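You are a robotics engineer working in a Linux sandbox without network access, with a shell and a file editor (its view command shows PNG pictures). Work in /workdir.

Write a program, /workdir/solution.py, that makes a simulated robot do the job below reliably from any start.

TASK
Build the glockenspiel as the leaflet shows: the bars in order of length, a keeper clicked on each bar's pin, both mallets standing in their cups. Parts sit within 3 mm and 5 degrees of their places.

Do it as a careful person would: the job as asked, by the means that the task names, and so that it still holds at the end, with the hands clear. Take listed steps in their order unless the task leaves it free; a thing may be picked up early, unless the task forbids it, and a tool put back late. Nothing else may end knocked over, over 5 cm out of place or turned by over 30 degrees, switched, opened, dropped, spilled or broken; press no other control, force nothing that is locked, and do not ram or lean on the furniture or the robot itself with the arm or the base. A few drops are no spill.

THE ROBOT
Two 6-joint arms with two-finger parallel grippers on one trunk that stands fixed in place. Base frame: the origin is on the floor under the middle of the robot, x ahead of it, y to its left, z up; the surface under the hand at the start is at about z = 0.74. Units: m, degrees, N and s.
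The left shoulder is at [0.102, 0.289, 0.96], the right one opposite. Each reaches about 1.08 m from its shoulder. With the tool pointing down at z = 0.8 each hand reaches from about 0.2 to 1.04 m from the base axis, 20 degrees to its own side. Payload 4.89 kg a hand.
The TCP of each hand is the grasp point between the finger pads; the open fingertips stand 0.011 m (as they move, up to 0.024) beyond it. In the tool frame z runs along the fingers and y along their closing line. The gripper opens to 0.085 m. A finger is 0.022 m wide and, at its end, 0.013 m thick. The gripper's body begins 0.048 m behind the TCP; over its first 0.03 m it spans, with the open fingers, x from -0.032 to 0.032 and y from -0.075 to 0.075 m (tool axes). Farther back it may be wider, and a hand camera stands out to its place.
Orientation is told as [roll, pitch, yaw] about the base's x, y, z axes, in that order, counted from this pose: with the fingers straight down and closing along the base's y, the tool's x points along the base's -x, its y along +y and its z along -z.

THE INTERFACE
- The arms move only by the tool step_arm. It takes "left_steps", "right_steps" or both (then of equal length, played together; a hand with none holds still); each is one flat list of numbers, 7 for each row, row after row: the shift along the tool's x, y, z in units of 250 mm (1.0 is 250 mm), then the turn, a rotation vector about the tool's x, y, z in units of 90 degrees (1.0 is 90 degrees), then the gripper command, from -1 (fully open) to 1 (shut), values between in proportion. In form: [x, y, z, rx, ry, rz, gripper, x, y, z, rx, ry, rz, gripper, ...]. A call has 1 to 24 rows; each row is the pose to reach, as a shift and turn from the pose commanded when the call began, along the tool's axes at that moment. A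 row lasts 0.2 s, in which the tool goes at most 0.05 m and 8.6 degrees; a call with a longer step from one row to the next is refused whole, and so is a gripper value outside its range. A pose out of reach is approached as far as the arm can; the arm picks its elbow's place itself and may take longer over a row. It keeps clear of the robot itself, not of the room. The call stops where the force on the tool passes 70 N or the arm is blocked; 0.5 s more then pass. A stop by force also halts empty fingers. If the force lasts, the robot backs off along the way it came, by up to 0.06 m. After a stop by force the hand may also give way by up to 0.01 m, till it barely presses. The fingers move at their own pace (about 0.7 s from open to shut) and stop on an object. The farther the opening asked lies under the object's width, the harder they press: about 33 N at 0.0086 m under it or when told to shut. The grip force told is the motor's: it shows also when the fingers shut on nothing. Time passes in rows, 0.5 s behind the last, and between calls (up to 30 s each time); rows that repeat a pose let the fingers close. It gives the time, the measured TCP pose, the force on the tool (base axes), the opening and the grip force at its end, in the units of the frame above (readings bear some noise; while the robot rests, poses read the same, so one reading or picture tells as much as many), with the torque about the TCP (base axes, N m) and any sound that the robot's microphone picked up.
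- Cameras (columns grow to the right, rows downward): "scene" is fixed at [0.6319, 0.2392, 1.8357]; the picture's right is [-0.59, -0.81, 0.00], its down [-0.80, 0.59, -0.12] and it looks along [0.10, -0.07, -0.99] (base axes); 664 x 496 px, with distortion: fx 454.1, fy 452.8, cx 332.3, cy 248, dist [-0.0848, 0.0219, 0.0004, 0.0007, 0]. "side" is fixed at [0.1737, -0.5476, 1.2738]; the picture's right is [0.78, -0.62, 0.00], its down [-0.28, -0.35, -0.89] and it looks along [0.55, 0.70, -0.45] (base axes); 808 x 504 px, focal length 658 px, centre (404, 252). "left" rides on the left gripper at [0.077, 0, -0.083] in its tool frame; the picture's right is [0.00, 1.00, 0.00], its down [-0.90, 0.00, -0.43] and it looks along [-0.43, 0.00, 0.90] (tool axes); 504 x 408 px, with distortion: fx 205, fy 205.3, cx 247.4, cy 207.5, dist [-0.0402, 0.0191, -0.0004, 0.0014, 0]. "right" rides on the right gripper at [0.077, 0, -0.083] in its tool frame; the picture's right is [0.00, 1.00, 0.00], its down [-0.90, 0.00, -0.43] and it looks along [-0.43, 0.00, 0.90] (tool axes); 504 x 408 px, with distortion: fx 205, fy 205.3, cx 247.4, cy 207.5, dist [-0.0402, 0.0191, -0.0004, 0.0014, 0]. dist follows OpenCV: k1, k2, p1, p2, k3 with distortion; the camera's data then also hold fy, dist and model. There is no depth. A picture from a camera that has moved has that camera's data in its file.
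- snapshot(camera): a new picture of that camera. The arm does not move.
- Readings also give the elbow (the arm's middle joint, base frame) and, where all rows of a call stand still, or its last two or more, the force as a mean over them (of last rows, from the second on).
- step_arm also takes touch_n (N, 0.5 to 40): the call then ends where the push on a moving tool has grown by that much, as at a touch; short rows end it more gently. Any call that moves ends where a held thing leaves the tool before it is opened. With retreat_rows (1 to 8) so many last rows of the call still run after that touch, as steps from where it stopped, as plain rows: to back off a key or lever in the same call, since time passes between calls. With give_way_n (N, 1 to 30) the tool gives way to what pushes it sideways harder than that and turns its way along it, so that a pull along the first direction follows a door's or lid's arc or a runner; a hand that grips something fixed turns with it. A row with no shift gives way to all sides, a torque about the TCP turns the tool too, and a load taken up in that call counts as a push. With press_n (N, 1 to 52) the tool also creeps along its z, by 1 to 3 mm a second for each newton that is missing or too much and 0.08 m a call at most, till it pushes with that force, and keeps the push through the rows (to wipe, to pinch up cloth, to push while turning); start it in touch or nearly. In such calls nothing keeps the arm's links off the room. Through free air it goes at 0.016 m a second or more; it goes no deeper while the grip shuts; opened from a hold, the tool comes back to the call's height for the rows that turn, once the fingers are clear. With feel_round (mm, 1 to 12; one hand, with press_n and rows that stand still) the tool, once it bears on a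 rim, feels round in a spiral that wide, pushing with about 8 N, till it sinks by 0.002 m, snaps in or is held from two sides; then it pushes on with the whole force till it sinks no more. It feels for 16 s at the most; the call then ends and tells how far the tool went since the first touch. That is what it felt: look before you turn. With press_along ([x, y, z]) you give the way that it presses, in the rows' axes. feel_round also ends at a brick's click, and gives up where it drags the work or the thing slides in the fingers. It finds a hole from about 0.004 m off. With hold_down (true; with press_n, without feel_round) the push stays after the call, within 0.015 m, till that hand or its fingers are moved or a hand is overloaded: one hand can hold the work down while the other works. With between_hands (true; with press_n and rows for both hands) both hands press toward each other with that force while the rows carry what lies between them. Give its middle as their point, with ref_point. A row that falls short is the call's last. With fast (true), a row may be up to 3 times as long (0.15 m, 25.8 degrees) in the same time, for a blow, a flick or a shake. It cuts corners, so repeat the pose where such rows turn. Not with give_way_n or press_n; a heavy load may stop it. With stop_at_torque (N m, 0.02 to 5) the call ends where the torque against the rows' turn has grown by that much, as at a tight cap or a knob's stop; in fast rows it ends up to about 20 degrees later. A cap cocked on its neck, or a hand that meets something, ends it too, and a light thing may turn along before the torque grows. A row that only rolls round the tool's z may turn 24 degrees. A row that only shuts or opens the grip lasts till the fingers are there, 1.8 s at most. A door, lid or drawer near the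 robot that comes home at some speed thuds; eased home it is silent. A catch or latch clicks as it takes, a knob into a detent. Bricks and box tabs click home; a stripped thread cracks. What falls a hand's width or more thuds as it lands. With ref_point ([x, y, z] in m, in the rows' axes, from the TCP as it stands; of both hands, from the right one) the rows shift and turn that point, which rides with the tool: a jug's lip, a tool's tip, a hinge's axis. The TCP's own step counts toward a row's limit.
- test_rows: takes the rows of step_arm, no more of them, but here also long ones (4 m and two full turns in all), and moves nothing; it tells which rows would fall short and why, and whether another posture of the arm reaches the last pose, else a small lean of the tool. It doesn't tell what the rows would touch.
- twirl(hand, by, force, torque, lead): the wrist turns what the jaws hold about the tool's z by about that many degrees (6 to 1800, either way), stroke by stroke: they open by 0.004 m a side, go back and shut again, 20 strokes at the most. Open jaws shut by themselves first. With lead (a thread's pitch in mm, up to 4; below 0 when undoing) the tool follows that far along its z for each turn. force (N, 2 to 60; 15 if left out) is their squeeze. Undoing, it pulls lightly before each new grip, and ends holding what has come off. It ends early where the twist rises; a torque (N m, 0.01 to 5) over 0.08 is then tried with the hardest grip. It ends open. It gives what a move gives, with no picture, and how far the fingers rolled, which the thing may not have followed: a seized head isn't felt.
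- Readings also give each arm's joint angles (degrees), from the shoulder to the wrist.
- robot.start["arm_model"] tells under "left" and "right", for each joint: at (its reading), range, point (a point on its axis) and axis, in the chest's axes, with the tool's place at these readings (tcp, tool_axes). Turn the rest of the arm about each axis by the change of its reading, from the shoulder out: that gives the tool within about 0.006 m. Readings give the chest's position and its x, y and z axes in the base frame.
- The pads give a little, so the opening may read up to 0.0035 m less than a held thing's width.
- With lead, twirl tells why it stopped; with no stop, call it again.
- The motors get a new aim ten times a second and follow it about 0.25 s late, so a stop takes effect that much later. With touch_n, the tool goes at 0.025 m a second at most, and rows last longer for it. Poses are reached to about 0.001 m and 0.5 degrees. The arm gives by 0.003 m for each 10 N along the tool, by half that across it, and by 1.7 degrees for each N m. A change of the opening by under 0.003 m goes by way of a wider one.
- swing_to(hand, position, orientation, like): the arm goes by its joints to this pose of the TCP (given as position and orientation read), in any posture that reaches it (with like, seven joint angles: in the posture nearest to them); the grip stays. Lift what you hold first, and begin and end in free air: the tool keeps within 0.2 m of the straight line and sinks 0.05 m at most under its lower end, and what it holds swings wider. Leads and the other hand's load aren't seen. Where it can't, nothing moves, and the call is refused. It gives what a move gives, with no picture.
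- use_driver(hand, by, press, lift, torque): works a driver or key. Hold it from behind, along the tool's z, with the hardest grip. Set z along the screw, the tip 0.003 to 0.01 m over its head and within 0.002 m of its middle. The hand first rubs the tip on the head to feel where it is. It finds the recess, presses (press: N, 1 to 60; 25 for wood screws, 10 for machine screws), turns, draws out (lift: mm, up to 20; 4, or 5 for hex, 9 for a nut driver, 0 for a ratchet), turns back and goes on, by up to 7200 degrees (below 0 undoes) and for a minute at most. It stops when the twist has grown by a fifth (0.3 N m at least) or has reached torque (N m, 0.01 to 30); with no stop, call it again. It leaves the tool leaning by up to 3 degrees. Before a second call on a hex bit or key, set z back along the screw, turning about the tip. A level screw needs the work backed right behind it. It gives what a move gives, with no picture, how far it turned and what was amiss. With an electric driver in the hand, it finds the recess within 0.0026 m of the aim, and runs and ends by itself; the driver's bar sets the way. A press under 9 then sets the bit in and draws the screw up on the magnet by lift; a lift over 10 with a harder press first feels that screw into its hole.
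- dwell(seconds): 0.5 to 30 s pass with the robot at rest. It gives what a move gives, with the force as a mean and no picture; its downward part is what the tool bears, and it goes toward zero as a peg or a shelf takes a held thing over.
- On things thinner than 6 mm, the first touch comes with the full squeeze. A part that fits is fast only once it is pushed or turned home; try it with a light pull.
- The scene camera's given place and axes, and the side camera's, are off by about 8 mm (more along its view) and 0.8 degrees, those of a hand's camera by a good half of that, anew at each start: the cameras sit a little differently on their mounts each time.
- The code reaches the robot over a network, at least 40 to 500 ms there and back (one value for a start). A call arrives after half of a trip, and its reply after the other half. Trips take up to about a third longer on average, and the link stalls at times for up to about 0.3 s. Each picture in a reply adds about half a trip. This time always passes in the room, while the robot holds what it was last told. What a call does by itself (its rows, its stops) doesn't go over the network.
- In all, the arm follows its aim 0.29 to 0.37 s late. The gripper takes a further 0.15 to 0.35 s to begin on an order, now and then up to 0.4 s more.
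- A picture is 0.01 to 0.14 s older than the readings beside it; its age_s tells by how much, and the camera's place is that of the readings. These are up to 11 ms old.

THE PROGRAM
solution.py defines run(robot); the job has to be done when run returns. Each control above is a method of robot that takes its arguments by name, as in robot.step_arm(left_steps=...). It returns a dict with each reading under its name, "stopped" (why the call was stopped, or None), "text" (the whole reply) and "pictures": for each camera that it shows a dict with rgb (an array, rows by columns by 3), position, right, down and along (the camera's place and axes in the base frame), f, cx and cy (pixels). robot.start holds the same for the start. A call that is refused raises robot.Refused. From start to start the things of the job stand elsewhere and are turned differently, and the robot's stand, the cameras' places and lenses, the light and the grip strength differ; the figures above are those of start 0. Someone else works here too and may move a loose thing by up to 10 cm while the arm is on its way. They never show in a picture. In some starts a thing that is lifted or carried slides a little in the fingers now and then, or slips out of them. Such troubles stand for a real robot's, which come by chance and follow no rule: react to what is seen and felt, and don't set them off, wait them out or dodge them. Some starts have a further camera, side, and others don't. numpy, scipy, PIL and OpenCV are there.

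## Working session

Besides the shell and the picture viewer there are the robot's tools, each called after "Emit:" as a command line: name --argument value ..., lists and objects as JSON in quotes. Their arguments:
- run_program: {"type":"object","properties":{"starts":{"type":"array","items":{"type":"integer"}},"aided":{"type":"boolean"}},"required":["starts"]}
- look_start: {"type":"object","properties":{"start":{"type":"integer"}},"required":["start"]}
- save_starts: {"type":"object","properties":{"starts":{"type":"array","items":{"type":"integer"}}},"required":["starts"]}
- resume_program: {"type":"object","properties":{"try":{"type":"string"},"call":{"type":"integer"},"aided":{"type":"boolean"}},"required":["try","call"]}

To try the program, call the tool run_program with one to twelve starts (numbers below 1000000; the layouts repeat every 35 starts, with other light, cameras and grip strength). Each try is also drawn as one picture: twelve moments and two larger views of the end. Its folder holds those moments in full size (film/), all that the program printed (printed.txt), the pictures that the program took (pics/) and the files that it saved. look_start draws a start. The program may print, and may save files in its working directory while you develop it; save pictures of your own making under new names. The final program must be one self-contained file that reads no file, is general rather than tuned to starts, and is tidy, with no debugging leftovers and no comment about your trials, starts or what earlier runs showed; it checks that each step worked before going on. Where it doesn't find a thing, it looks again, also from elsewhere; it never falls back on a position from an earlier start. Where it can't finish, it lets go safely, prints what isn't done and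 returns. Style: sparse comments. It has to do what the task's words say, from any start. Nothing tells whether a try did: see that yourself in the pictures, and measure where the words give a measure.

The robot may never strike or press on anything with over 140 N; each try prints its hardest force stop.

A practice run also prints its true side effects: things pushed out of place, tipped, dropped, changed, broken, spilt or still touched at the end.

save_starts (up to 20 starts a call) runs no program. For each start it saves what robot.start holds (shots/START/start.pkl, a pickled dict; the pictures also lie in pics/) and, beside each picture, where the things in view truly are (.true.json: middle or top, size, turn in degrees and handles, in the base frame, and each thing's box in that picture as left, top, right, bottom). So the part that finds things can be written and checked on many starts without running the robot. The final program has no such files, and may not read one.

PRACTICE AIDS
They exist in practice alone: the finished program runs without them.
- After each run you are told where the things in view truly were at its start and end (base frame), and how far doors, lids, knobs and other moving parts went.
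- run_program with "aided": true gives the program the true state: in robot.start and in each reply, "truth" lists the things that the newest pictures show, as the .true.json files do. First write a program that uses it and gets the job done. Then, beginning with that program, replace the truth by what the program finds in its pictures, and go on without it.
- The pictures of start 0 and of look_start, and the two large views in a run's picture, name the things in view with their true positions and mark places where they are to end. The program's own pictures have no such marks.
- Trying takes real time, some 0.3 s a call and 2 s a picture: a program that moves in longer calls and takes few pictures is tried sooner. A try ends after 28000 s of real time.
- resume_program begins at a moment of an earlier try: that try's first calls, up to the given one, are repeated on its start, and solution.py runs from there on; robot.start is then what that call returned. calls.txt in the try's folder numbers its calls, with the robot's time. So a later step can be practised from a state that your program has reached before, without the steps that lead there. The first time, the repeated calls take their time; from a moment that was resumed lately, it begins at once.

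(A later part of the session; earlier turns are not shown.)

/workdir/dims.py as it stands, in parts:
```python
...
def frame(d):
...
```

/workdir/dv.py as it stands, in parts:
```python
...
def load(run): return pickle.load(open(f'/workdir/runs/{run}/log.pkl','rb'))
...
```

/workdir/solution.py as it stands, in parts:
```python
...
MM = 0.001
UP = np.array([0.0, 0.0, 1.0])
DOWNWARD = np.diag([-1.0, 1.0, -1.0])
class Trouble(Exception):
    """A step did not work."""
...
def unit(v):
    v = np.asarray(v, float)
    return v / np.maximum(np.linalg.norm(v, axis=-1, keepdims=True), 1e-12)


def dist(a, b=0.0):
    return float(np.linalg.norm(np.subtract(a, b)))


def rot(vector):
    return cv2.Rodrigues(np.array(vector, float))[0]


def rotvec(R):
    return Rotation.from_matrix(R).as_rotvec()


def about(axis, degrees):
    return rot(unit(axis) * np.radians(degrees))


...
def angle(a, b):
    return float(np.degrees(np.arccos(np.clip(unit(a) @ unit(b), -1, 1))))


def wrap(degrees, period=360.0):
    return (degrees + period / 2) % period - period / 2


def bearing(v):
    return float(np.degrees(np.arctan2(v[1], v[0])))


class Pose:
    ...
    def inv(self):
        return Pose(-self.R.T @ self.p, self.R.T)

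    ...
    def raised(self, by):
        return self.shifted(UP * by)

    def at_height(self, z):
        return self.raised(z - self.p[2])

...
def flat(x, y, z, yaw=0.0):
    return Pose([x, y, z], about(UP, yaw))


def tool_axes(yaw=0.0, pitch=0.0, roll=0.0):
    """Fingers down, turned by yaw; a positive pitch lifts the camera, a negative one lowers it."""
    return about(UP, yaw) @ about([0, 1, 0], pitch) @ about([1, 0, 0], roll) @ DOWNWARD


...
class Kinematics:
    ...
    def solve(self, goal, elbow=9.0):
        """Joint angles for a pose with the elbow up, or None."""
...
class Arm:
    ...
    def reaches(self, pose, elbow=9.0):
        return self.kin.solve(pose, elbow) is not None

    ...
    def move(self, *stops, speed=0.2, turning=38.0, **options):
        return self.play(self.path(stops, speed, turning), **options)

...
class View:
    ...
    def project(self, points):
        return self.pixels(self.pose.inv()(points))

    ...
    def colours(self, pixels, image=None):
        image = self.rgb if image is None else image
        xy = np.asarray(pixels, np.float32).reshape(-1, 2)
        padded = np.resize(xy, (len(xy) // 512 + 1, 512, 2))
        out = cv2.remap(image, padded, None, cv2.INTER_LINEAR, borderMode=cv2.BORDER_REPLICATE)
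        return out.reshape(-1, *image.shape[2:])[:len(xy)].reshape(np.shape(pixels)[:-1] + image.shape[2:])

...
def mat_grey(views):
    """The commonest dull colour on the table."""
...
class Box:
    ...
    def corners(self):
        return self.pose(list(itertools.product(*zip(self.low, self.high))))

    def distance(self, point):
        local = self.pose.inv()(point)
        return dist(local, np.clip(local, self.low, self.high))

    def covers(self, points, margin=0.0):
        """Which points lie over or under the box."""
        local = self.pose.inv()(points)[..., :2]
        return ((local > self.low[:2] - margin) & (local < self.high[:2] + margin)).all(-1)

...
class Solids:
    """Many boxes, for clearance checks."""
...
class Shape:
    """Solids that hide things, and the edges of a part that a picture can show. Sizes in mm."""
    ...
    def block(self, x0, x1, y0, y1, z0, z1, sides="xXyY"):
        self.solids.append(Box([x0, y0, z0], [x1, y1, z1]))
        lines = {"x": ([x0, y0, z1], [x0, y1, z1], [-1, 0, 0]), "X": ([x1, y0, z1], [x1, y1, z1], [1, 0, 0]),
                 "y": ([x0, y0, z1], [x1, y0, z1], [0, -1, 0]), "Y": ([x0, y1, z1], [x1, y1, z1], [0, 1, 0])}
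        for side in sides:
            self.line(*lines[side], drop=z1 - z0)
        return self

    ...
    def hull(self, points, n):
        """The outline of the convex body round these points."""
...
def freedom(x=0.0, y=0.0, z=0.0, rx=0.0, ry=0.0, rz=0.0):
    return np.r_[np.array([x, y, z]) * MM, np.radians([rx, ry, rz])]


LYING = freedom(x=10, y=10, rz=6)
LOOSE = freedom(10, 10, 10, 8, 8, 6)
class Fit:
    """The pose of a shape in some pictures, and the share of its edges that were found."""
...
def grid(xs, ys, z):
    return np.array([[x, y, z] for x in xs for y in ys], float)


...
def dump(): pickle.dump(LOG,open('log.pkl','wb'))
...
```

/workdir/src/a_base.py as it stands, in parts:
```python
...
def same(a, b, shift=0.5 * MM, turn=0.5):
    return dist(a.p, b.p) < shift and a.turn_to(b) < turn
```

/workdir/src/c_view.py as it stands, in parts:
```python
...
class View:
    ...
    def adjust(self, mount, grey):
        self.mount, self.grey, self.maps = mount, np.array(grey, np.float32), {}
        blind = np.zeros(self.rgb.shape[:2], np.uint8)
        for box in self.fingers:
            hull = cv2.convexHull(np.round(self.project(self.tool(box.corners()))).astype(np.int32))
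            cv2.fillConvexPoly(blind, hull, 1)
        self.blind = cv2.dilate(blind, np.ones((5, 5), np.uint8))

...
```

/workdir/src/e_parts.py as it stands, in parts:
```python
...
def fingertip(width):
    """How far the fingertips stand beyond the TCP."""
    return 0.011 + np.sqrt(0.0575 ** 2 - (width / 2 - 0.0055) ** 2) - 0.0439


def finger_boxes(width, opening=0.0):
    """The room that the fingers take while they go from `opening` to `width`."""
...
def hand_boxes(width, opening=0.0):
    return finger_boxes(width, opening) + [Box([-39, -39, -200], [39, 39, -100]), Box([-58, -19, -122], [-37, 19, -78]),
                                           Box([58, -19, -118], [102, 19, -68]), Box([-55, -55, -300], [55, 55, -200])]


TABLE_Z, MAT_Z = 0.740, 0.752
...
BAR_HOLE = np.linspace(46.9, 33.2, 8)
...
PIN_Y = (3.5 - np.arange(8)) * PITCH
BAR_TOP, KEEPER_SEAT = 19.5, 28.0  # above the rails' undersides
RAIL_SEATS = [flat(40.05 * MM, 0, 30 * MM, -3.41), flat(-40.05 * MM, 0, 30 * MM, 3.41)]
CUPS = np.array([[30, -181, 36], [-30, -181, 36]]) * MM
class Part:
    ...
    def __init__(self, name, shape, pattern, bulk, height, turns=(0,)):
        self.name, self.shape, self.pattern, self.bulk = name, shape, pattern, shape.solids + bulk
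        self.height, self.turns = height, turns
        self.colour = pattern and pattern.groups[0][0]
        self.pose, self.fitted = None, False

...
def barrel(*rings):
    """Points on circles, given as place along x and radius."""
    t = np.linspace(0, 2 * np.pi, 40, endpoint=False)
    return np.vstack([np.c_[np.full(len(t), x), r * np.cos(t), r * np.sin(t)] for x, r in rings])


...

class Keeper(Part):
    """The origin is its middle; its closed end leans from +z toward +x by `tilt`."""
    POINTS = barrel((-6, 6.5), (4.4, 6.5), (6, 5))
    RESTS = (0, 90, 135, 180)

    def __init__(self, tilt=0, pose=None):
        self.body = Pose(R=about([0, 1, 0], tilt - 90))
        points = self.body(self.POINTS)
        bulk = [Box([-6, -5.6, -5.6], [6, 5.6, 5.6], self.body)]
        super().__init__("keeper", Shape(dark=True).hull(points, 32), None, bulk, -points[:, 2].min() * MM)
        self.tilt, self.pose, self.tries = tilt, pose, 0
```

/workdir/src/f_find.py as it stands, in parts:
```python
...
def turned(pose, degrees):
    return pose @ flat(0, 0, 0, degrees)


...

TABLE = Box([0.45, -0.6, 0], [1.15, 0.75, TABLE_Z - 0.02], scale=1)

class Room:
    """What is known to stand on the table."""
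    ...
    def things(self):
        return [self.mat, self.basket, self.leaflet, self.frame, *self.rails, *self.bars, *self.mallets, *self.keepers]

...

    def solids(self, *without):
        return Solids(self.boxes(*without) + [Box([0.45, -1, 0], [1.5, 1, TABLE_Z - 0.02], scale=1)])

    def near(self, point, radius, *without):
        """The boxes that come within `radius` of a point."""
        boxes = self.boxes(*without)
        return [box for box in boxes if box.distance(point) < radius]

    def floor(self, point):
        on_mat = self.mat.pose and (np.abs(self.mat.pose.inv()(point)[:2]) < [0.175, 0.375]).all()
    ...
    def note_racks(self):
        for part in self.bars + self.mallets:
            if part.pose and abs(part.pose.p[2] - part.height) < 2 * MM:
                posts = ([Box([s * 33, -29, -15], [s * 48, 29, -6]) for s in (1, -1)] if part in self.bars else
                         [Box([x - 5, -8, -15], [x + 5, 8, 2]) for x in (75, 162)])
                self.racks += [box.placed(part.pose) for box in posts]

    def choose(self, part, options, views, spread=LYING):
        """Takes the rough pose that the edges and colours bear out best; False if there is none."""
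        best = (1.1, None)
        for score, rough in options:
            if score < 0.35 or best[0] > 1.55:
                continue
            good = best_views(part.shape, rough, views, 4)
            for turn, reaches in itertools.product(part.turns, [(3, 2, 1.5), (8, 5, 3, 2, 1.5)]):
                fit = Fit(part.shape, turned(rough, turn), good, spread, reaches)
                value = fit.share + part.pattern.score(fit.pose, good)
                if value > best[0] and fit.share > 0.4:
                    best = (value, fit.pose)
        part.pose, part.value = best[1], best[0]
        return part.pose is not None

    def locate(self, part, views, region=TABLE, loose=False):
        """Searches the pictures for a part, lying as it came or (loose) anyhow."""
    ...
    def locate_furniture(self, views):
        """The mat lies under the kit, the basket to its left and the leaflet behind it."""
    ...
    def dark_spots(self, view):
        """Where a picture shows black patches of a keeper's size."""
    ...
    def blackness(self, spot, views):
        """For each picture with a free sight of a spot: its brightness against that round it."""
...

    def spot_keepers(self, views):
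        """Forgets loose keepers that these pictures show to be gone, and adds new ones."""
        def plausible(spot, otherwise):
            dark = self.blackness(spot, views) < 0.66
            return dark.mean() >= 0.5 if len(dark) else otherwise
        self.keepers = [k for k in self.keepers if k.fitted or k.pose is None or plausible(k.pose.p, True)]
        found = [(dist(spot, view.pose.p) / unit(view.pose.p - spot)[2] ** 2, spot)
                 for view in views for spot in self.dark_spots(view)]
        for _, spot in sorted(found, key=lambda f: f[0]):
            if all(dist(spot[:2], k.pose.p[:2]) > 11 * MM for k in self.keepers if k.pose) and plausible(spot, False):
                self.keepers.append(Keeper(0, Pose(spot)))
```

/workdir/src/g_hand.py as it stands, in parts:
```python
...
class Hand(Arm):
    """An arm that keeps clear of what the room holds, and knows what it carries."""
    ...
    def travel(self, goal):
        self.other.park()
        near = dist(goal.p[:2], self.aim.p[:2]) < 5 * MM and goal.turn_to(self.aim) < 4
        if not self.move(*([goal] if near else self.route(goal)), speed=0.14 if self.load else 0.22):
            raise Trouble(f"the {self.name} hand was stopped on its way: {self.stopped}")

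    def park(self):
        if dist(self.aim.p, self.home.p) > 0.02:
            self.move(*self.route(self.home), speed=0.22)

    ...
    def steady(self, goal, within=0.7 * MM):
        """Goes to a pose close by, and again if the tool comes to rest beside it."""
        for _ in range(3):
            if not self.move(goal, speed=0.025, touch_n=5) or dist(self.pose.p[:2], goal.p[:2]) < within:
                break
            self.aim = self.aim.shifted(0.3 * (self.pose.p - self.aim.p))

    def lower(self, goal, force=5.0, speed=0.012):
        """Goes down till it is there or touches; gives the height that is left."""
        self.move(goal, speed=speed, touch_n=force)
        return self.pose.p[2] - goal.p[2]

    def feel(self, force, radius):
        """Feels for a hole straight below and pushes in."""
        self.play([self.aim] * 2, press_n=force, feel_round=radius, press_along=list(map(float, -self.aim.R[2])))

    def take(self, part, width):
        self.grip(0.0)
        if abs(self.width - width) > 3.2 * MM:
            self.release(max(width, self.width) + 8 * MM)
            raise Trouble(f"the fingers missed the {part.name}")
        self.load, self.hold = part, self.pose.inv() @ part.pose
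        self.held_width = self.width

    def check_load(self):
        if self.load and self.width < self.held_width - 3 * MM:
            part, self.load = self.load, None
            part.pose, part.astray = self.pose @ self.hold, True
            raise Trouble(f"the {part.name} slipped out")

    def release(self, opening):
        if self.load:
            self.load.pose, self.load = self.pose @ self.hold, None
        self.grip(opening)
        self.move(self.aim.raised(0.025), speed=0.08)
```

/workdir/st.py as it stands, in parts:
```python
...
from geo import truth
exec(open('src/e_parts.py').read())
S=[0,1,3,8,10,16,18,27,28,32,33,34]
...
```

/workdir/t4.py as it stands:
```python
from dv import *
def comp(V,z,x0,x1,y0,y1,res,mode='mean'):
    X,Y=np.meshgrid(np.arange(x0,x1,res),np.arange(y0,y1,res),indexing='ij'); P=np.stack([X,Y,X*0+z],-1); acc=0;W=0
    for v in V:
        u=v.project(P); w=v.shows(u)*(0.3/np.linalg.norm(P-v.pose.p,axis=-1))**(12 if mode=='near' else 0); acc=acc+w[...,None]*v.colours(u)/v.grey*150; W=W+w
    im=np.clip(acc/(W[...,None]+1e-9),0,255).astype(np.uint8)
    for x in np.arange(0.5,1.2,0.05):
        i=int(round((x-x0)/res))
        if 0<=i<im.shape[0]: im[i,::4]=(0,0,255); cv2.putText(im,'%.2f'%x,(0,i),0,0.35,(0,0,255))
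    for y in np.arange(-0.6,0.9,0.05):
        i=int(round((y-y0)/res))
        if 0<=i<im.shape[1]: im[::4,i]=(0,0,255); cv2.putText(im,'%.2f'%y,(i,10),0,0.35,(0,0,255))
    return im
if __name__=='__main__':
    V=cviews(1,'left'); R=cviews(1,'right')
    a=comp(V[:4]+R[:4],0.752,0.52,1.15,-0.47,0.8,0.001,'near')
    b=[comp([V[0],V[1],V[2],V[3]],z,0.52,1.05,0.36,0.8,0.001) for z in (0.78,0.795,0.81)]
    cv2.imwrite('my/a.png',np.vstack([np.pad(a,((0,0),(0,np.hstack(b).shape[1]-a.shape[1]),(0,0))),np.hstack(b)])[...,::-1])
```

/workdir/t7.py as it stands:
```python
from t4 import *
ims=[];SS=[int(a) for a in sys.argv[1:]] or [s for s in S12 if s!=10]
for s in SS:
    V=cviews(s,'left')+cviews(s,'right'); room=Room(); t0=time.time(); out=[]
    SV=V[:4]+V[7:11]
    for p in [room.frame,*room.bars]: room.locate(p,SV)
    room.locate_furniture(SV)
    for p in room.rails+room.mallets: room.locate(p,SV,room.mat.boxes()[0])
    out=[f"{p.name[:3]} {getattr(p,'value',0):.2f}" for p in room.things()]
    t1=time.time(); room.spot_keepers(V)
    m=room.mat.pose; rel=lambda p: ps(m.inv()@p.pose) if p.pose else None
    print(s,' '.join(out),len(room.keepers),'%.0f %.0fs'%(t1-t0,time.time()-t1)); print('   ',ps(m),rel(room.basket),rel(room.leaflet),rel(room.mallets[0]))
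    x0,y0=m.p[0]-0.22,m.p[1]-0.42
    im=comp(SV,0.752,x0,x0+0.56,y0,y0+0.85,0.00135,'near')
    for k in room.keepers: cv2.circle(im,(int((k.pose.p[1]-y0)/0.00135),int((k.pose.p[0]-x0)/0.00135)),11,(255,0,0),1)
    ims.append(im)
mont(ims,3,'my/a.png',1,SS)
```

```bash
cd /workdir; python3 - <<'EOF'
def sub(f,a,b,n=1):
    s=open(f).read(); assert s.count(a)>=1,(f,a); open(f,'w').write(s.replace(a,b) if n==0 else s.replace(a,b,n))
s=open('src/e_parts.py').read(); i=s.index('class Keeper')
s=s[:i]+'''class Keeper(Part):
    """The origin is its middle; its closed end leans from +z toward +x by `tilt`."""
    POINTS = barrel((-6, 6.5), (4.4, 6.5), (6, 5))

    def __init__(self, tilt, pose):
        self.tries = 0
        self.rest(tilt, pose)

    def rest(self, tilt, pose):
        body = Pose(R=about([0, 1, 0], tilt - 90))
        self.tilt, self.axis, self.points = tilt, body.R[:, 0], body(self.POINTS) * MM
        bulk = [Box([-6, -5.6, -5.6], [6, 5.6, 5.6], body)]
        super().__init__("keeper", Shape(dark=True).hull(self.points / MM, 32), None, bulk, -self.points[:, 2].min())
        self.pose = pose


'''
s=s.replace('self.pose, self.fitted = None, False','self.pose, self.fitted, self.astray = None, False, False')
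open('src/e_parts.py','w').write(s)

f='src/f_find.py'
s=open(f).read()
i=s.index('    def solids('); j=s.index('    def near(')
s=s[:i]+'''    def solids(self, *without):
        """All but the mat and the table; whatever stands to the right of the mat counts as a low block."""
        beside = Box([-250, -900, -12], [400, -425, 45], self.mat.pose or flat(0, 0, 0))
        return Solids(self.boxes(self.mat, *without) + [beside])

    def ground(self):
        return Solids(self.mat.boxes() + [Box([0.45, -1, 0.5], [1.5, 1, TABLE_Z], scale=1)])

'''+s[j:]
s=s.replace('''    def choose(self, part, options, views, spread=LYING):''','''    def refit(self, part, views, spread=LYING, hiding=(), reaches=(6, 3, 2, 1.5)):
        """Corrects a part's pose; False if the pictures show that it is not there."""
        fit = Fit(part.shape, part.pose, views, spread, reaches, self.near(part.pose.p, 0.25, part, self.mat) + list(hiding))
        if fit.share > 0.5:
            part.pose = fit.pose
        part.fit = fit
        return fit.share > 0.5 or fit.count < 10

    def choose(self, part, options, views, spread=LYING):''')
s=s.replace("if value > best[0] and fit.share > 0.4:","if value > best[0] and fit.share > 0.35:")
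s=s.replace("        best = (1.1, None)\n","        best = (0.8 if part is self.basket else 1.1, None)\n")
s=s.replace("if score < 0.35 or best[0] > 1.55:","if score < 0.3 or best[0] > 1.55:")
i=s.index('    def spot_keepers')
s=s[:i]+'''    def spot_keepers(self, views, anywhere=False):
        """Forgets loose keepers that these pictures show to be gone, and adds new ones."""
        def plausible(spot, otherwise):
            dark = self.blackness(spot, views) < 0.66
            return dark.mean() >= 0.5 if len(dark) else otherwise
        self.keepers = [k for k in self.keepers if k.fitted or plausible(k.pose.p, True)]
        found = [(dist(spot, view.pose.p) / unit(view.pose.p - spot)[2] ** 2, spot, unit(view.pose.p - spot))
                 for view in views for spot in self.dark_spots(view)]
        shady = self.boxes(self.mat, self.basket, self.leaflet, *self.keepers)
        for _, spot, way in sorted(found, key=lambda f: f[0]):
            known = any(dist(k.pose.p, spot) < 0.03 and dist(np.cross(k.pose.p - spot, way)) < 9 * MM for k in self.keepers)
            shade = not anywhere and any(box.covers(spot, 4 * MM) for box in shady)
            if not known and not shade and plausible(spot, False):
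                self.keepers.append(Keeper(0, Pose(spot)))

    def examine(self, keeper, views):
        """Finds from close pictures where and how a keeper lies; False if it is not there."""
        steps = np.arange(-4, 5) * 2 * MM
        spots = keeper.pose.p + np.array(list(itertools.product(steps, steps, 1.5 * steps)))
        spots = spots[spots[:, 2] > TABLE_Z + 3 * MM]
        shade = sum(np.log(contrast(spots, view)) for view in views) / len(views)
        middle = spots[(shade + 10 * np.linalg.norm(spots - keeper.pose.p, axis=1)).argmin()]
        hiding, options = self.near(middle, 0.1, keeper), []
        for tilt, yaw in [(0, 0), (180, 0), *itertools.product((45, 90, 135), range(0, 360, 45))]:
            trial = Keeper(tilt, None)
            fit = Fit(trial.shape, flat(*middle, yaw), views, freedom(3, 3, 3, rz=20 * (tilt % 180 > 0)), (4, 2.5, 1.5), hiding)
            options.append((fit.closeness - 0.06 * (tilt % 90 > 0), tilt, fit))
        keeper.options = sorted(options, key=lambda o: -o[0])
        _, tilt, fit = keeper.options[0]
        if fit.share < 0.5 or shade.min() > -0.35:
            return False
        keeper.rest(tilt, fit.pose)
        for floor in (TABLE_Z, MAT_Z):
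            if abs(fit.pose.p[2] - floor - keeper.height) < 2.5 * MM:
                keeper.pose = fit.pose.at_height(floor + keeper.height)
        return True


'''
s=s.replace('''TABLE = Box''','''def contrast(spots, view):
    """The brightness of keeper-sized spots against that round them."""
    w = unit(view.pose.p - spots.mean(0))
    u, t = unit(np.cross(w, [0.6, 0.8, 0.01])), np.linspace(0, 2 * np.pi, 12, endpoint=False)[:, None]
    circle = u * np.cos(t) + np.cross(w, u) * np.sin(t)
    inner, outer = (view.colours(view.project(spots[:, None] + r * MM * circle)).max(-1) + 2 for r in (5, 11))
    return inner.mean(1) / outer.mean(1)


TABLE = Box''')
open(f,'w').write(s)
sub('src/g_hand.py','''    def take(self, part, width):
        self.grip(0.0)
        if abs(self.width - width) > 3.2 * MM:
            self.release(max(width, self.width) + 8 * MM)
            raise Trouble(f"the fingers missed the {part.name}")
        self.load, self.hold = part, self.pose.inv() @ part.pose
        self.held_width = self.width
''','''    def take(self, part, grip):
        """Shuts the fingers, which centre the part between them."""
        self.grip(0.0)
        if abs(self.width - grip.width) > 3.2 * MM:
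            self.release(grip.opening)
            raise Trouble(f"the fingers missed the {part.name}")
        off = self.pose.inv() @ part.pose @ grip.tool
        self.hold = Pose(off.p * [1, 0, 1], rot(rotvec(off.R) * [0, 1, 0])) @ grip.tool.inv()
        self.load, self.held_width = part, self.width
''')
EOF
cat > src/h_plan.py <<'EOF'
# ---------------------------------------------------------------- choosing grips

class Grip:
    """The tool's pose in a part's frame, with a point of the part `depth` behind the fingertips."""

    def __init__(self, cost, point, R, width, opening, depth, slide=0.0):
        self.cost, self.width, self.opening = cost, width * MM, opening * MM
        self.tool = Pose(np.array(point) * MM - R @ [slide * MM, 0, fingertip(self.width) - depth * MM], R)


def depth_for(R, reach, slide=0.0):
    """The depth at which the lowest corner of the fingertips is `reach` under the point."""
    return (reach - 11 * abs(R[2, 0]) - slide * R[2, 0]) / -R[2, 2]


def rail_grips():
    for yaw, pitch, along, opening in itertools.product((90, -90), (10, 0, -15, 25), (45, 20, 0, -25, 70), (26, 21)):
        R = tool_axes(yaw, pitch)
        cost = abs(pitch - 10) / 3 + abs(along - 45) / 4 + (26 - opening)
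        yield Grip(cost, [0, -np.sign(yaw) * along, 8], R, 16, opening, depth_for(R, 5.8))


def bar_grips():
    for yaw, pitch, along, opening in itertools.product((0, 180), (0, -12, -22, -32, 12), (0, -15, 15, -30), (36, 31)):
        R = tool_axes(yaw, pitch)
        cost = yaw / 40 + abs(pitch) / 3 + abs(along) / 4 + (36 - opening)
        yield Grip(cost, [along, 0, 0], R, 26, opening, depth_for(R, 4.8 + abs(pitch) / 30))


def mallet_grips():
    for pitch, along, opening in itertools.product((45, 52, 38, 60), (45, 50), (26, 19)):
        R = tool_axes(0, pitch)
        yield Grip(abs(pitch - 47) / 3 + (along - 45) + (26 - opening), [along, 0, 0], R, 12, opening, 7)


def keeper_grips(keeper):
    upright = keeper.tilt % 180 == 0
    ways = itertools.product(range(0, 360, 15), (0, 10, -10, 20, -20, 30, -30), (0, 4, -4, 7, -7), (24, 19))
    for yaw, pitch, slide, opening in ways:
        R = tool_axes(yaw, pitch)
        depth = depth_for(R, keeper.height / MM - 2.2, slide)
        askew = 0 if upright else abs(wrap(yaw, 90))
        if depth > (-0.5 if upright else 0.8) and askew <= 30 and (opening > 19 or not askew):
            cost = abs(pitch) / 6 + abs(slide) / 1.5 + 2 * max(0, 2.5 - depth) + askew / 2 + (24 - opening)
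            yield Grip(cost + abs(wrap(keeper.pose.yaw + yaw)) / 90, [0, 0, 0], R, 13, opening, depth, slide)


class Planner:
    """Finds the cheapest hand, grip and goal that keep the hand clear and within reach."""

    def __init__(self, room, hands):
        self.room, self.hands = room, hands

    def penalty(self, hand, body, pose):
        if body.gap(pose, self.ground) < 1.0 * MM:
            return np.inf
        gap = np.inf
        for height in (0, 0.012, 0.03, 0.06):
            gap = min(gap, body.gap(pose.raised(height), self.things))
            if gap < 0.2 * MM:
                return np.inf
        q = hand.kin.solve(pose, 14)
        if q is None or not hand.reaches(pose.raised(0.085)):
            return np.inf
        return 1.5 * max(0.0, 4 - gap / MM) ** 2 + max(0.0, 30 - q[2]) / 4

    def plan(self, part, grips, goals, spread=4 * MM, limit=200.0):
        """`goals(grip)` gives costs and poses for the part; the fingers open by `spread` there."""
        self.things, self.ground = self.room.solids(part), self.room.ground()
        busy = min(self.hands, key=lambda hand: -dist(hand.aim.p, hand.home.p))
        best, known = (limit, None), {}
        options = [(grip.cost + 4 * (hand is not busy), hand, grip) for grip in grips for hand in self.hands]
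        for cost, hand, grip in sorted(options, key=lambda o: o[0]):
            ends = sorted(goals(grip), key=lambda g: g[0]) if cost < best[0] else []
            if not ends or cost + ends[0][0] >= best[0]:
                continue
            cost += self.penalty(hand, Solids(hand_boxes(grip.width, grip.opening)), part.pose @ grip.tool)
            for extra, goal in ends:
                if cost + extra >= best[0]:
                    break
                place = goal @ grip.tool
                key = (hand.name, *place.p.round(4), *place.R.round(2).ravel())
                if key not in known:
                    known[key] = self.penalty(hand, Solids(hand_boxes(grip.width, grip.width + spread)), place)
                if cost + extra + known[key] < best[0]:
                    best = (cost + extra + known[key], (hand, grip, goal))
        self.cost = best[0]
        return best[1]

    def free_spots(self, part, count=5):
        """Clear places on the mat, as near as may be to where both hands reach."""
        boxes = self.room.boxes(part, self.room.mat)
        spots = self.room.mat.pose(grid(np.arange(-135, 136, 27), np.arange(-330, 331, 30), 0) * MM)
        clear = np.array([min(box.distance(spot) for box in boxes) for spot in spots])
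        cost = 25 * np.linalg.norm(spots[:, :2] - [0.78, 0.12], axis=1) - 150 * np.minimum(clear, 0.055) + 8
        chosen = []
        for i in np.argsort(cost):
            if clear[i] > 0.022 and all(dist(spots[i], spot) > 0.05 for _, spot in chosen):
                chosen.append((max(cost[i], 0.0), spots[i]))
        return chosen[:count]

    def keeper_stages(self, keeper, spots, grip):
        """Ways to set a keeper down so that it takes fewer moves from there."""
        goals = []
        tips = finger_boxes(grip.width)[1].corners()
        for pitch in (0, 20, -20, 35, -38, 45, 54, 61):
            turn = tool_axes(0, pitch) @ grip.tool.R.T
            tilt = angle(turn @ keeper.axis, UP)
            under = -(keeper.points @ turn[2]).min()
            height = max(under + 0.5 * MM, 1.6 * MM - (grip.tool(tips) @ turn[2]).min())
            moves = max(0, tilt - 12) / 50 if tilt < 30 else 1.3 if 60 < tilt < 122 else 2.4
            cost = 25 * moves + 1.5 * (height - under) / MM + abs(pitch) / 20
            if height - under < 6 * MM:
                goals += [(cost + extra + abs(yaw) / 60, flat(*spot[:2], MAT_Z + height, yaw) @ Pose(R=turn))
                          for extra, spot in spots for yaw in (0, 45, -45, 90, -90, 140, -140)]
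        return goals


EOF
cat > src/i_job.py <<'EOF'
# ---------------------------------------------------------------- the job

def note(*words):
    pass


class Job:
    SWEEP = [(0.68, 0.06, 0, 15), (0.92, 0.08, -10, 5), (0.92, 0.36, 0, 5), (0.68, 0.36, 0, 15)]

    def __init__(self, robot):
        self.room = Room()
        self.hands = [Hand(robot, "right", self.room), Hand(robot, "left", self.room)]
        self.hands[0].other, self.hands[1].other = self.hands[::-1]
        self.planner = Planner(self.room, self.hands)
        self.pinned = {}

    # ------------------------------------------------------------ looking

    def sweep(self, hand):
        """Pictures of the hand's half of the table."""
        views = []
        for x, y, yaw, pitch in self.SWEEP:
            views += hand.watch([x, 0.06 + hand.side * (y + 0.04), TABLE_Z], 0.31, (hand.side * yaw, pitch))
        return views

    def calibrate(self, hand, wide):
        bars = [(bar, bar.pose) for bar in self.room.bars if bar.pose]
        for bar in [] if bars else self.room.bars:
            options = [o for view in wide for o in bar.pattern.search([view], TABLE, (bar.height,) * 2, LYING)[:1]]
            score, pose = max(options, key=lambda o: o[0])
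            bars += [(bar, pose)] * int(score > 0.6)
        if len(bars) < 3:
            raise Trouble("the bars are not to be seen")
        middle = np.median([pose.p for _, pose in bars], axis=0)
        bars = sorted(bars, key=lambda b: dist(b[1].p, middle))
        views = list(wide)
        for angles in ([(-90, 10), (-25, -15), (35, 20), (95, 0)], [(-60, -10), (0, 25), (65, -10)]):
            views += hand.watch(middle, 0.21, *angles)
            if hand.calibrate(views, [b for b in bars if dist(b[1].p, middle) < 0.2]):
                return views
        raise Trouble(f"the {hand.name} camera could not be calibrated")

    def survey(self):
        room, wide, views = self.room, [], []
        for hand in self.hands:
            own = self.sweep(hand)
            hand.grey = mat_grey(own)
            for view in own:
                view.adjust(hand.mount, hand.grey)
            views += self.calibrate(hand, own)
            note("calibrated", hand.name, calibrate.info[:3], hand.bias)
            wide += own
            for bar in room.bars:
                if not bar.pose:
                    room.locate(bar, wide)
        for part in [room.frame, *room.bars]:
            if not part.pose and not room.locate(part, wide):
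                self.find(part)
        if not room.locate_furniture(wide):
            raise Trouble("the mat is not to be seen")
        for part in room.rails + room.mallets:
            room.locate(part, wide, room.mat.boxes()[0])
        room.note_racks()
        room.spot_keepers(views)
        note("survey", [(t.name, round(getattr(t, "value", 0), 2)) for t in room.things() if getattr(t, "value", 2) < 1.4], len(room.keepers))

    def watch(self, target, distance, *angles):
        """Pictures of a place, by the hand that is better placed for it."""
        def awkward(hand):
            far = dist(target[:2], hand.kin.points[0, :2] + [0, 0.13 * hand.side])
            return (far > 0.8) * far + 0.05 * (dist(hand.aim.p, hand.home.p) < 0.02) - bool(hand.load)
        for hand in sorted(self.hands, key=awkward):
            views = hand.watch(target, distance, *angles)
            if views:
                return views
        raise Trouble("no camera gets to see the place")

    def find(self, part):
        """Looks for a part round its last place, then on the whole table."""
        room, last = self.room, part.pose
        for everywhere in (False, True)[last is None:]:
            part.pose = last
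            if everywhere:
                views, region = [view for hand in self.hands for view in self.sweep(hand)], TABLE
            else:
                views = self.watch(last.p * [1, 1, 0] + UP * MAT_Z, 0.28, (-35, 10), (35, 10))
                region = Box([-200, -200, 0], [200, 200, 0], Pose(last.p))
            for loose in (False, True):
                if room.locate(part, views, region, loose):
                    close = self.watch(part.pose.p, 0.2, (-45, 0), (45, 0))
                    if room.refit(part, close, LOOSE if loose else LYING):
                        part.astray = False
                        note("found", part.name, loose, part.pose)
                        return
        part.pose = None
        raise Trouble(f"the {part.name} is not to be seen")

    def check_frame(self, views, hiding=()):
        """Keeps the frame and what sits on it up to date; False if it has moved."""
        room = self.room
        before = room.frame.pose
        if not room.refit(room.frame, views, freedom(1.5, 1.5, rz=0.4), hiding):
            self.find(room.frame)
        moved = not same(before, room.frame.pose, 2 * MM, 1.0)
        for part in room.things():
            if part.fitted and moved:
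                part.pose = room.frame.pose @ before.inv() @ part.pose
        for rail in room.rails:
            if rail.fitted:
                room.refit(rail, views, freedom(0.7, 0.5, rz=0.2), hiding, (2.5, 1.5))
        return not moved

    # ------------------------------------------------------------ moving parts

    def fetch(self, part, hand, grip):
        planned = part.pose
        hand.opening = grip.opening
        hand.travel((planned @ grip.tool).raised(0.03))
        spread = freedom(3, 3) if isinstance(part, Keeper) else LYING
        if not self.room.refit(part, [hand.look()], spread):
            part.astray = True
            raise Trouble(f"the {part.name} is not where it was")
        note("pre", part.name, part.fit.share, planned.inv() @ part.pose)
        if not same(planned, part.pose, 3 * MM, 3):
            raise Trouble(f"the {part.name} has moved")
        pick = part.pose @ grip.tool
        hand.move(pick.raised(0.014), speed=0.06)
        if hand.lower(pick, 5, 0.02) > 2.5 * MM:
            hand.move(pick.raised(0.03), speed=0.06)
            part.astray = True
            raise Trouble(f"the fingers met something at the {part.name}")
        hand.take(part, grip)
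        note("took", hand.width, grip.tool.inv() @ hand.hold.inv())

    def hover(self, hand, seat, height):
        """Carries the load to a height over its seat, and sees how it lies in the fingers by then."""
        part = hand.load
        for _ in range(4):
            hand.travel((seat() @ hand.hold.inv()).raised(height))
            hand.check_load()
            view, before = hand.look(), hand.hold
            part.pose = None
            if not isinstance(part, Keeper):
                held = hand.pose @ hand.hold
                fits = [Fit(part.shape, held, [view], spread, reaches, pivot=hand.pose) for spread, reaches in
                        ((freedom(1, 0.4, 0.3, 0.1, 0.2, 0.4), (3, 2, 1.5)), (freedom(5, 0.5, 4, 0.2, 4, 0.5), (9, 6, 3, 2, 1.5)))]
                fit = fits[1] if fits[1].closeness > fits[0].closeness + 0.08 else fits[0]
                note("held", [(f.share, f.closeness, f.count, f.change[:3] / MM, np.degrees(f.change[3:])) for f in fits])
                if fit.share > 0.45:
                    hand.hold = hand.pose.inv() @ fit.pose
            if self.check_frame([view], part.boxes(hand.pose @ hand.hold)) and same(before, hand.hold, 2.5 * MM, 2):
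                return seat() @ hand.hold.inv()
        raise Trouble(f"the {part.name} does not come to rest over its place")

    def insert(self, hand, place, above, depth, radius=4):
        """Threads the load on from `above` its place down to `depth` over it."""
        hand.steady(place.raised(above))
        note("steady", place.inv() @ hand.pose)
        left = hand.lower(place.raised(depth - 1 * MM), 4)
        note("lowered", left, hand.force, hand.text.count("heard"))
        if left > 3.5 * MM:
            hand.feel(9, radius)
            left = hand.pose.p[2] - place.p[2] - depth + MM
            note("felt", left, hand.text[-300:])
        hand.check_load()
        if left > 3.5 * MM:
            hand.move(hand.aim.at_height(place.p[2] + above + 3 * MM), speed=0.04)
            raise Trouble(f"the {hand.load.name} does not go on")

    def set_down(self, hand, goal, opening):
        hand.travel((goal @ hand.hold.inv()).raised(0.012))
        hand.check_load()
        hand.lower(goal @ hand.hold.inv(), 4, 0.02)
        part = hand.load
        hand.release(opening)
        part.astray = True

    def persist(self, step, *arguments, tries=5):
        for _ in range(tries):
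            try:
                step(*arguments)
                return True
            except Trouble as trouble:
                print(f"{step.__name__}: {trouble}")
        return False

    def grasp(self, part, grips, goals, spread):
        """Gets the part into a hand that can bring it to one of the goals."""
        for hand in self.hands:
            if hand.load is part:
                return hand, hand.goal
        if part.astray or not part.pose:
            self.find(part)
        plan = self.planner.plan(part, grips, lambda grip: goals, spread)
        if not plan:
            raise Trouble(f"no hand gets the {part.name} to its place")
        hand, grip, hand.goal = plan
        note("plan", part.name, hand.name, self.planner.cost, grip.tool)
        self.fetch(part, hand, grip)
        return hand, hand.goal

    def confirm(self, part, seat, views):
        """Checks that a part sits in its place."""
        part.pose = seat
        hiding = self.room.near(seat.p, 0.25, part, self.room.mat, self.room.frame)
        fit = Fit(part.shape, seat, views, freedom(3, 3, 2, 1.5, 1.5, 3), hiding=hiding)
        note("confirm", part.name, fit.share, fit.count, fit.change[:3] / MM, np.degrees(fit.change[3:]))
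        part.fitted = fit.share > 0.55 and same(seat, fit.pose, 2.8 * MM, 3.5)
        if not part.fitted:
            part.astray = True
            raise Trouble(f"the {part.name} does not sit in its place")
        self.room.refit(part, views, freedom(2, 2, rz=1), reaches=(3, 2, 1.5))

    # ------------------------------------------------------------ the leaflet's steps

    def mount_rail(self, i):
        room = self.room
        rail = room.rails[i]
        seat = lambda turn=0: turned(room.frame.pose @ RAIL_SEATS[i], turn)
        if not rail.pose or rail.astray:
            self.find(rail)
        rail.pose = min((rail.pose, turned(rail.pose, 180)), key=seat().turn_to)
        hand, _ = self.grasp(rail, rail_grips(), [(0, seat())], 6 * MM)
        place = self.hover(hand, seat, 0.018)
        self.insert(hand, place, 0.0115, 0)
        hand.release(0.022)
        views = hand.watch(seat().p, 0.2, (0, 5))
        self.check_frame(views, rail.boxes())
        self.confirm(rail, seat(), views)

    def pin(self, i):
        """Where a pin stands on the red rail's underside."""
        return self.room.rails[0].pose([0, PIN_Y[i] * MM, 0])

    def bar_seat(self, i):
        across = self.pin(i) - self.room.rails[1].pose([0, PIN_Y[i] * MM, 0])
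        return flat(*self.pin(i), bearing(across)) @ Pose(np.array([-BAR_HOLE[i], 0, BAR_TOP]) * MM)

    def lay_bar(self, i):
        bar, drop = self.room.bars[i], 6.5 * MM
        seat = lambda: self.bar_seat(i)
        hand, _ = self.grasp(bar, bar_grips(), [(0, seat().raised(drop + 3 * MM))], 6 * MM)
        place = self.hover(hand, seat, 0.022)
        self.insert(hand, place, 0.017, drop + MM)
        hand.release(0.033)
        self.confirm(bar, seat(), [hand.look()])

    def next_keeper(self):
        """A loose keeper, freshly looked at."""
        room = self.room
        for search in range(3):
            while True:
                loose = [k for k in room.keepers if not k.fitted and k.tries < 7]
                if not loose:
                    break
                keeper = min(loose, key=lambda k: dist(k.pose.p, [0.78, 0.15, MAT_Z]) + 0.3 * (k.tries // 3))
                keeper.tries += 1
                views = self.watch(keeper.pose.p, 0.135, (-50, -10), (50, -10))
                found = room.examine(keeper, views)
                note("keeper", found, keeper.pose, [(round(o[0], 2), o[1], round(o[2].pose.yaw)) for o in keeper.options[:5]], keeper.options[0][2].share)
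                if found:
                    return keeper
                room.keepers.remove(keeper)
                room.spot_keepers(views)
            room.spot_keepers([view for hand in self.hands for view in self.sweep(hand)], anywhere=search > 0)
        raise Trouble("no loose keeper is to be seen")

    def click_keeper(self, i):
        seat = lambda yaw: flat(*self.pin(i) + UP * KEEPER_SEAT * MM, yaw)
        for _ in range(6):
            keeper = self.next_keeper()
            grips = list(keeper_grips(keeper))
            goals = lambda grip: [(abs(abs(yaw) - 80) / 30, seat(yaw - (grip.tool.R @ DOWNWARD)[:, 1:2].T.dot([[0], [0], [0]]).item() - bearing(np.cross(grip.tool.R[:, 1], UP))))
                                  for yaw in (90, -90, 60, -60, 30, -30, 0, 120, -120)]
            plan = keeper.tilt == 0 and self.planner.plan(keeper, grips, goals, 6 * MM, 45)
            if plan:
                break
            spots = self.planner.free_spots(keeper)
            plan = self.planner.plan(keeper, grips, lambda grip: self.planner.keeper_stages(keeper, spots, grip), 10 * MM)
            if not plan:
                keeper.tries += 3
                raise Trouble("no hand gets at a keeper")
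            note("stage", plan[0].name, self.planner.cost, keeper.pose @ plan[1].tool, plan[2] @ plan[1].tool)
            self.fetch(keeper, *plan[:2])
            self.set_down(plan[0], plan[2], 0.023)
        else:
            raise Trouble("a keeper does not stand up")
        hand, grip, goal = plan
        note("plan keeper", hand.name, self.planner.cost, keeper.pose @ grip.tool, goal @ grip.tool)
        self.fetch(keeper, hand, grip)
        place = self.hover(hand, lambda: seat(goal.yaw), 0.013)
        hand.steady(place.raised(0.0085))
        note("steady", (hand.pose.p - place.p) / MM)
        hand.lower(place.raised(-0.003), 7, 0.008)
        note("lowered", (hand.pose.p - place.p) / MM, hand.force, "snap" in hand.text)
        if "snap" not in hand.text:
            hand.feel(12, 4)
            note("felt", (hand.pose.p - place.p) / MM, hand.text[-300:])
        hand.release(0.019)
        keeper.pose, keeper.fitted = seat(0), True
        self.pinned[i] = keeper

    def stand_mallet(self, i):
        room = self.room
        mallet = room.mallets[i]
        seat = lambda yaw: (room.frame.pose @ Pose(CUPS[i] - UP * 0.028, about(UP, yaw) @ about([0, 1, 0], -90)))
        goals = [(abs(yaw) / 10, seat(yaw)) for yaw in (0, 25, -25, 50, -50, 80)]
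        hand, goal = self.grasp(mallet, mallet_grips(), goals, 10 * MM)
        yaw = wrap(bearing(-goal.R[:, 2]) - room.frame.pose.yaw)
        place = self.hover(hand, lambda: seat(yaw), 0.036)
        self.insert(hand, place, 0.031, 0)
        hand.release(0.024)
        mallet.pose, mallet.fitted = seat(yaw), True

    def work(self):
        self.survey()
        for step, count in ((self.mount_rail, 2), (self.lay_bar, 8), (self.click_keeper, 8), (self.stand_mallet, 2)):
            for i in range(count):
                if not self.persist(step, i):
                    raise Trouble(f"{step.__name__} {i} is not done")


def run(robot):
    job = Job(robot)
    try:
        job.work()
    except Trouble as trouble:
        print(trouble)
    for hand in job.hands:
        hand.park()
EOF
python3 - <<'EOF'
s=open('/workdir/src/i_job.py').read()
s=s.replace("yaw - (grip.tool.R @ DOWNWARD)[:, 1:2].T.dot([[0], [0], [0]]).item() - bearing","yaw - bearing")
open('/workdir/src/i_job.py','w').write(s)
EOF
cat > dev_tail.py <<'EOF'


# ---- development only
import pickle, traceback, builtins
np.set_printoptions(suppress=True, precision=2, linewidth=200)
Pose.__repr__ = lambda P: f"<{(P.p*1e3).round(1)} {Rotation.from_matrix(P.R if P.R[2,2]>0 else P.R@DOWNWARD).as_euler('ZYX',degrees=True).round(1)}>"
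LOG, LINES, CLOCK = [], [], [0, 0]
def _fmt(w):
    if isinstance(w, (float, np.floating)): return f"{w:.4g}"
    if isinstance(w, (list, tuple)): return "[" + " ".join(map(_fmt, w)) + "]"
    return str(w)
def note(*words):
    LINES.append(f"c{CLOCK[1]} t{CLOCK[0]:.0f} v{len(LOG)} " + " ".join(map(_fmt, words)))
def print(*words):
    note("PRINT", *words); builtins.print(f"c{CLOCK[1]}", *words)
class Spy:
    def __init__(self, robot): self.robot, self.start = robot, robot.start
    def __getattr__(self, name):
        def call(**k):
            CLOCK[1] += 1
            r = getattr(self.robot, name)(**k); CLOCK[0] = r.get("t", CLOCK[0]); self.last = r
            if r.get("stopped") and "touch_n" not in k: note("STOP", r["stopped"][:150])
            for l in r["text"].splitlines():
                if l.startswith("heard"): note(l)
            return r
        return call
_look = Hand.look
def look(self):
    v = _look(self); r = self.robot.last; p = dict(r["pictures"][self.name])
    p["rgb"] = cv2.imencode(".png", np.asarray(p["rgb"], np.uint8))[1]
    LOG.append(dict(cam=self.name, picture=p, tool=(self.pose.p, self.pose.R, self.width), mount=(self.mount.p, self.mount.R), grey=self.grey, truth=r.get("truth"),
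                    room=[(t.name, t.pose and (t.pose.p, t.pose.R), getattr(t, "tilt", None), t.fitted) for t in self.room.things()],
                    hold=self.load and (self.load.name, self.hold.p, self.hold.R)))
    return v
Hand.look = look
_run = run
def run(robot):
    try: _run(Spy(robot))
    except Exception: builtins.print(traceback.format_exc()[-900:])
    pickle.dump(LOG, open("log.pkl", "wb")); open("notes.txt", "w").write("\n".join(LINES) + "\n")
EOF
cat > mk.sh <<'EOF'
#!/bin/bash
cd /workdir; cat src/[a-z]_*.py dev_tail.py $1 > solution.py; python3 -m py_compile solution.py
EOF
./mk.sh; sed -i 's/^from t4 import \*/from t4 import */' t7.py; python3 - <<'EOF'
s=open('/workdir/t7.py').read()
s=s.replace("t1=time.time(); room.spot_keepers(V)","t1=time.time(); room.note_racks(); room.spot_keepers(V)")
open('/workdir/t7.py','w').write(s)
EOF
python3 t7.py 0 27 33 34 8 32| cut -c1-170
```

```text
0 mat 1.71 bas 1.23 lea 1.49 fra 1.73 red 1.66 gre 1.29 red 1.91 ora 1.96 yel 1.94 gre 1.92 tea 1.94 blu 1.93 pur 1.89 whi 1.73 mal 1.57 mal 1.60 8 28 1s
    [740.7  94.5 752. ] yaw -0.04 tilt 0.0 [ 45.  551.3 -12. ] yaw -0.12 tilt 0.0 [223.9  59.2 -12. ] yaw -1.56 tilt 0.0 [ -99.6 -292.    15.5] yaw 0.03 tilt 0.0
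27 mat 1.72 bas 1.16 lea 1.38 fra 1.80 red 1.85 gre 1.73 red 1.92 ora 1.96 yel 1.94 gre 1.85 tea 1.93 blu 1.93 pur 1.90 whi 1.69 mal 1.62 mal 1.74 8 10 1s
    [738.8  93.7 752. ] yaw -0.01 tilt 0.0 [ 49.8 551.2 -12. ] yaw -0.22 tilt 0.0 [240.7 -10.5 -12. ] yaw 3.43 tilt 0.0 [ -99.4 -292.    15.5] yaw -0.00 tilt 0.0
33 mat 1.67 bas 1.09 lea 1.47 fra 1.79 red 1.88 gre 1.66 red 1.90 ora 1.95 yel 1.94 gre 1.94 tea 1.92 blu 1.89 pur 1.89 whi 1.93 mal 1.61 mal 1.66 8 10 1s
    [790.8 143.5 752. ] yaw -0.01 tilt 0.0 [ 53.3 552.6 -12. ] yaw -0.03 tilt 0.0 [261.3  26.9 -12. ] yaw 3.24 tilt 0.0 [ -99.7 -291.7   15.5] yaw 0.03 tilt 0.0
34 mat 1.65 bas 1.01 lea 1.58 fra 1.86 red 1.87 gre 1.60 red 1.77 ora 1.82 yel 1.78 gre 1.93 tea 1.95 blu 1.94 pur 1.94 whi 1.89 mal 1.65 mal 1.53 9 9 1s
    [789.3 193.6 752. ] yaw -0.01 tilt 0.0 [ 53.8 534.2 -12. ] yaw 0.19 tilt 0.0 [234.6  31.  -12. ] yaw -4.70 tilt 0.0 [ -99.5 -291.9   15.5] yaw -0.01 tilt 0.0
8 mat 1.71 bas 1.17 lea 1.50 fra 1.78 red 1.84 gre 1.58 red 1.91 ora 1.94 yel 1.92 gre 1.88 tea 1.96 blu 1.87 pur 1.90 whi 1.86 mal 1.75 mal 1.72 8 9 1s
    [791.4  94.9 752. ] yaw -0.02 tilt 0.0 [ 53.6 552.8 -12. ] yaw 0.39 tilt 0.0 [216.1 -48.9 -12. ] yaw -0.14 tilt 0.0 [ -99.5 -292.2   15.5] yaw 0.10 tilt 0.0
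32 mat 1.69 bas 1.40 lea 1.38 fra 1.86 red 1.80 gre 1.58 red 1.87 ora 1.90 yel 1.67 gre 1.92 tea 1.89 blu 1.91 pur 1.88 whi 1.80 mal 1.73 mal 1.60 8 10 1s
    [740.1  -4.  752. ] yaw 0.00 tilt 0.0 [ 47.9 551.  -12. ] yaw -0.12 tilt 0.0 [256.3 -50.3 -12. ] yaw 8.35 tilt 0.0 [ -99.8 -292.1   15.5] yaw -0.10 tilt 0.0
```

Emit:
run_program --starts '[17]' --aided true

```text
start 17: the program ran to its end; ended at 1478 s after 541 calls; force stops 0; side effects: gl keeper4 is still touched; picture: runs/015_start17/film.png
truly, at the start (base frame, m): glockenspiel frame middle [0.655, 0.171, 0.772], turned -90.0 degrees; red felt rail middle [0.78, 0.175, 0.767], turned -90.0 degrees; green felt rail middle [0.829, 0.195, 0.762], turned -96.0 degrees; red note bar middle [0.66, -0.179, 0.764], turned -90.0 degrees; orange note bar middle [0.66, -0.065, 0.764], turned -90.0 degrees; yellow note bar middle [0.66, -0.236, 0.764], turned -90.0 degrees; green note bar middle [0.66, -0.122, 0.764], turned -90.0 degrees; teal note bar middle [0.838, -0.122, 0.764], turned -90.0 degrees; blue note bar middle [0.838, -0.236, 0.764], turned -90.0 degrees; purple note bar middle [0.838, -0.065, 0.764], turned -90.0 degrees; white note bar middle [0.838, -0.179, 0.764], turned -90.0 degrees; mallet middle [0.741, -0.297, 0.767], turned -90.0 degrees; mallet middle [0.741, -0.347, 0.767], turned -90.0 degrees; bar keeper middle [0.938, 0.376, 0.746], turned 36.0 degrees; bar keeper middle [0.922, 0.231, 0.746], turned -158.0 degrees; bar keeper middle [0.743, 0.058, 0.758], turned -29.0 degrees
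truly, at the end (base frame, m): glockenspiel frame middle [0.655, 0.171, 0.772], turned -90.0 degrees; red felt rail middle [0.695, 0.189, 0.797], turned -93.0 degrees; green felt rail middle [0.615, 0.19, 0.792], turned -87.0 degrees; red note bar middle [0.654, 0.305, 0.799], turned -91.0 degrees; orange note bar middle [0.655, 0.272, 0.799], turned -90.0 degrees; yellow note bar middle [0.655, 0.239, 0.799], turned -91.0 degrees; green note bar middle [0.654, 0.207, 0.799], turned -91.0 degrees; teal note bar middle [0.655, 0.173, 0.799], turned -90.0 degrees; blue note bar middle [0.655, 0.139, 0.799], turned 89.0 degrees; purple note bar middle [0.654, 0.108, 0.799], turned -91.0 degrees; white note bar middle [0.656, 0.074, 0.799], turned -91.0 degrees; mallet middle [0.741, -0.297, 0.767], turned -90.0 degrees; mallet middle [0.741, -0.347, 0.767], turned -90.0 degrees; bar keeper middle [0.698, 0.239, 0.81], turned -159.0 degrees; bar keeper middle [0.701, 0.305, 0.81], turned -68.0 degrees; bar keeper middle [0.85, 0.058, 0.758], turned -1.0 degrees
c133 lay_bar: the right hand was stopped on its way: stopped in row 9 (right hand): the held thing left the tool; the commanded pose is now the measured one
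c134 lay_bar: the blue bar slipped out
c287 click_keeper: a keeper does not stand up
c351 click_keeper: the fingers met something at the keeper
c361 click_keeper: the fingers met something at the keeper
c437 click_keeper: the fingers met something at the keeper
c447 click_keeper: the fingers met something at the keeper
c457 click_keeper: the fingers met something at the keeper
c511 click_keeper: the left hand was stopped on its way: stopped in row 18 (left hand): the held thing left the tool; the commanded pose is now the measured one
c540 click_keeper: the keeper slipped out
c540 click_keeper 4 is not done
```

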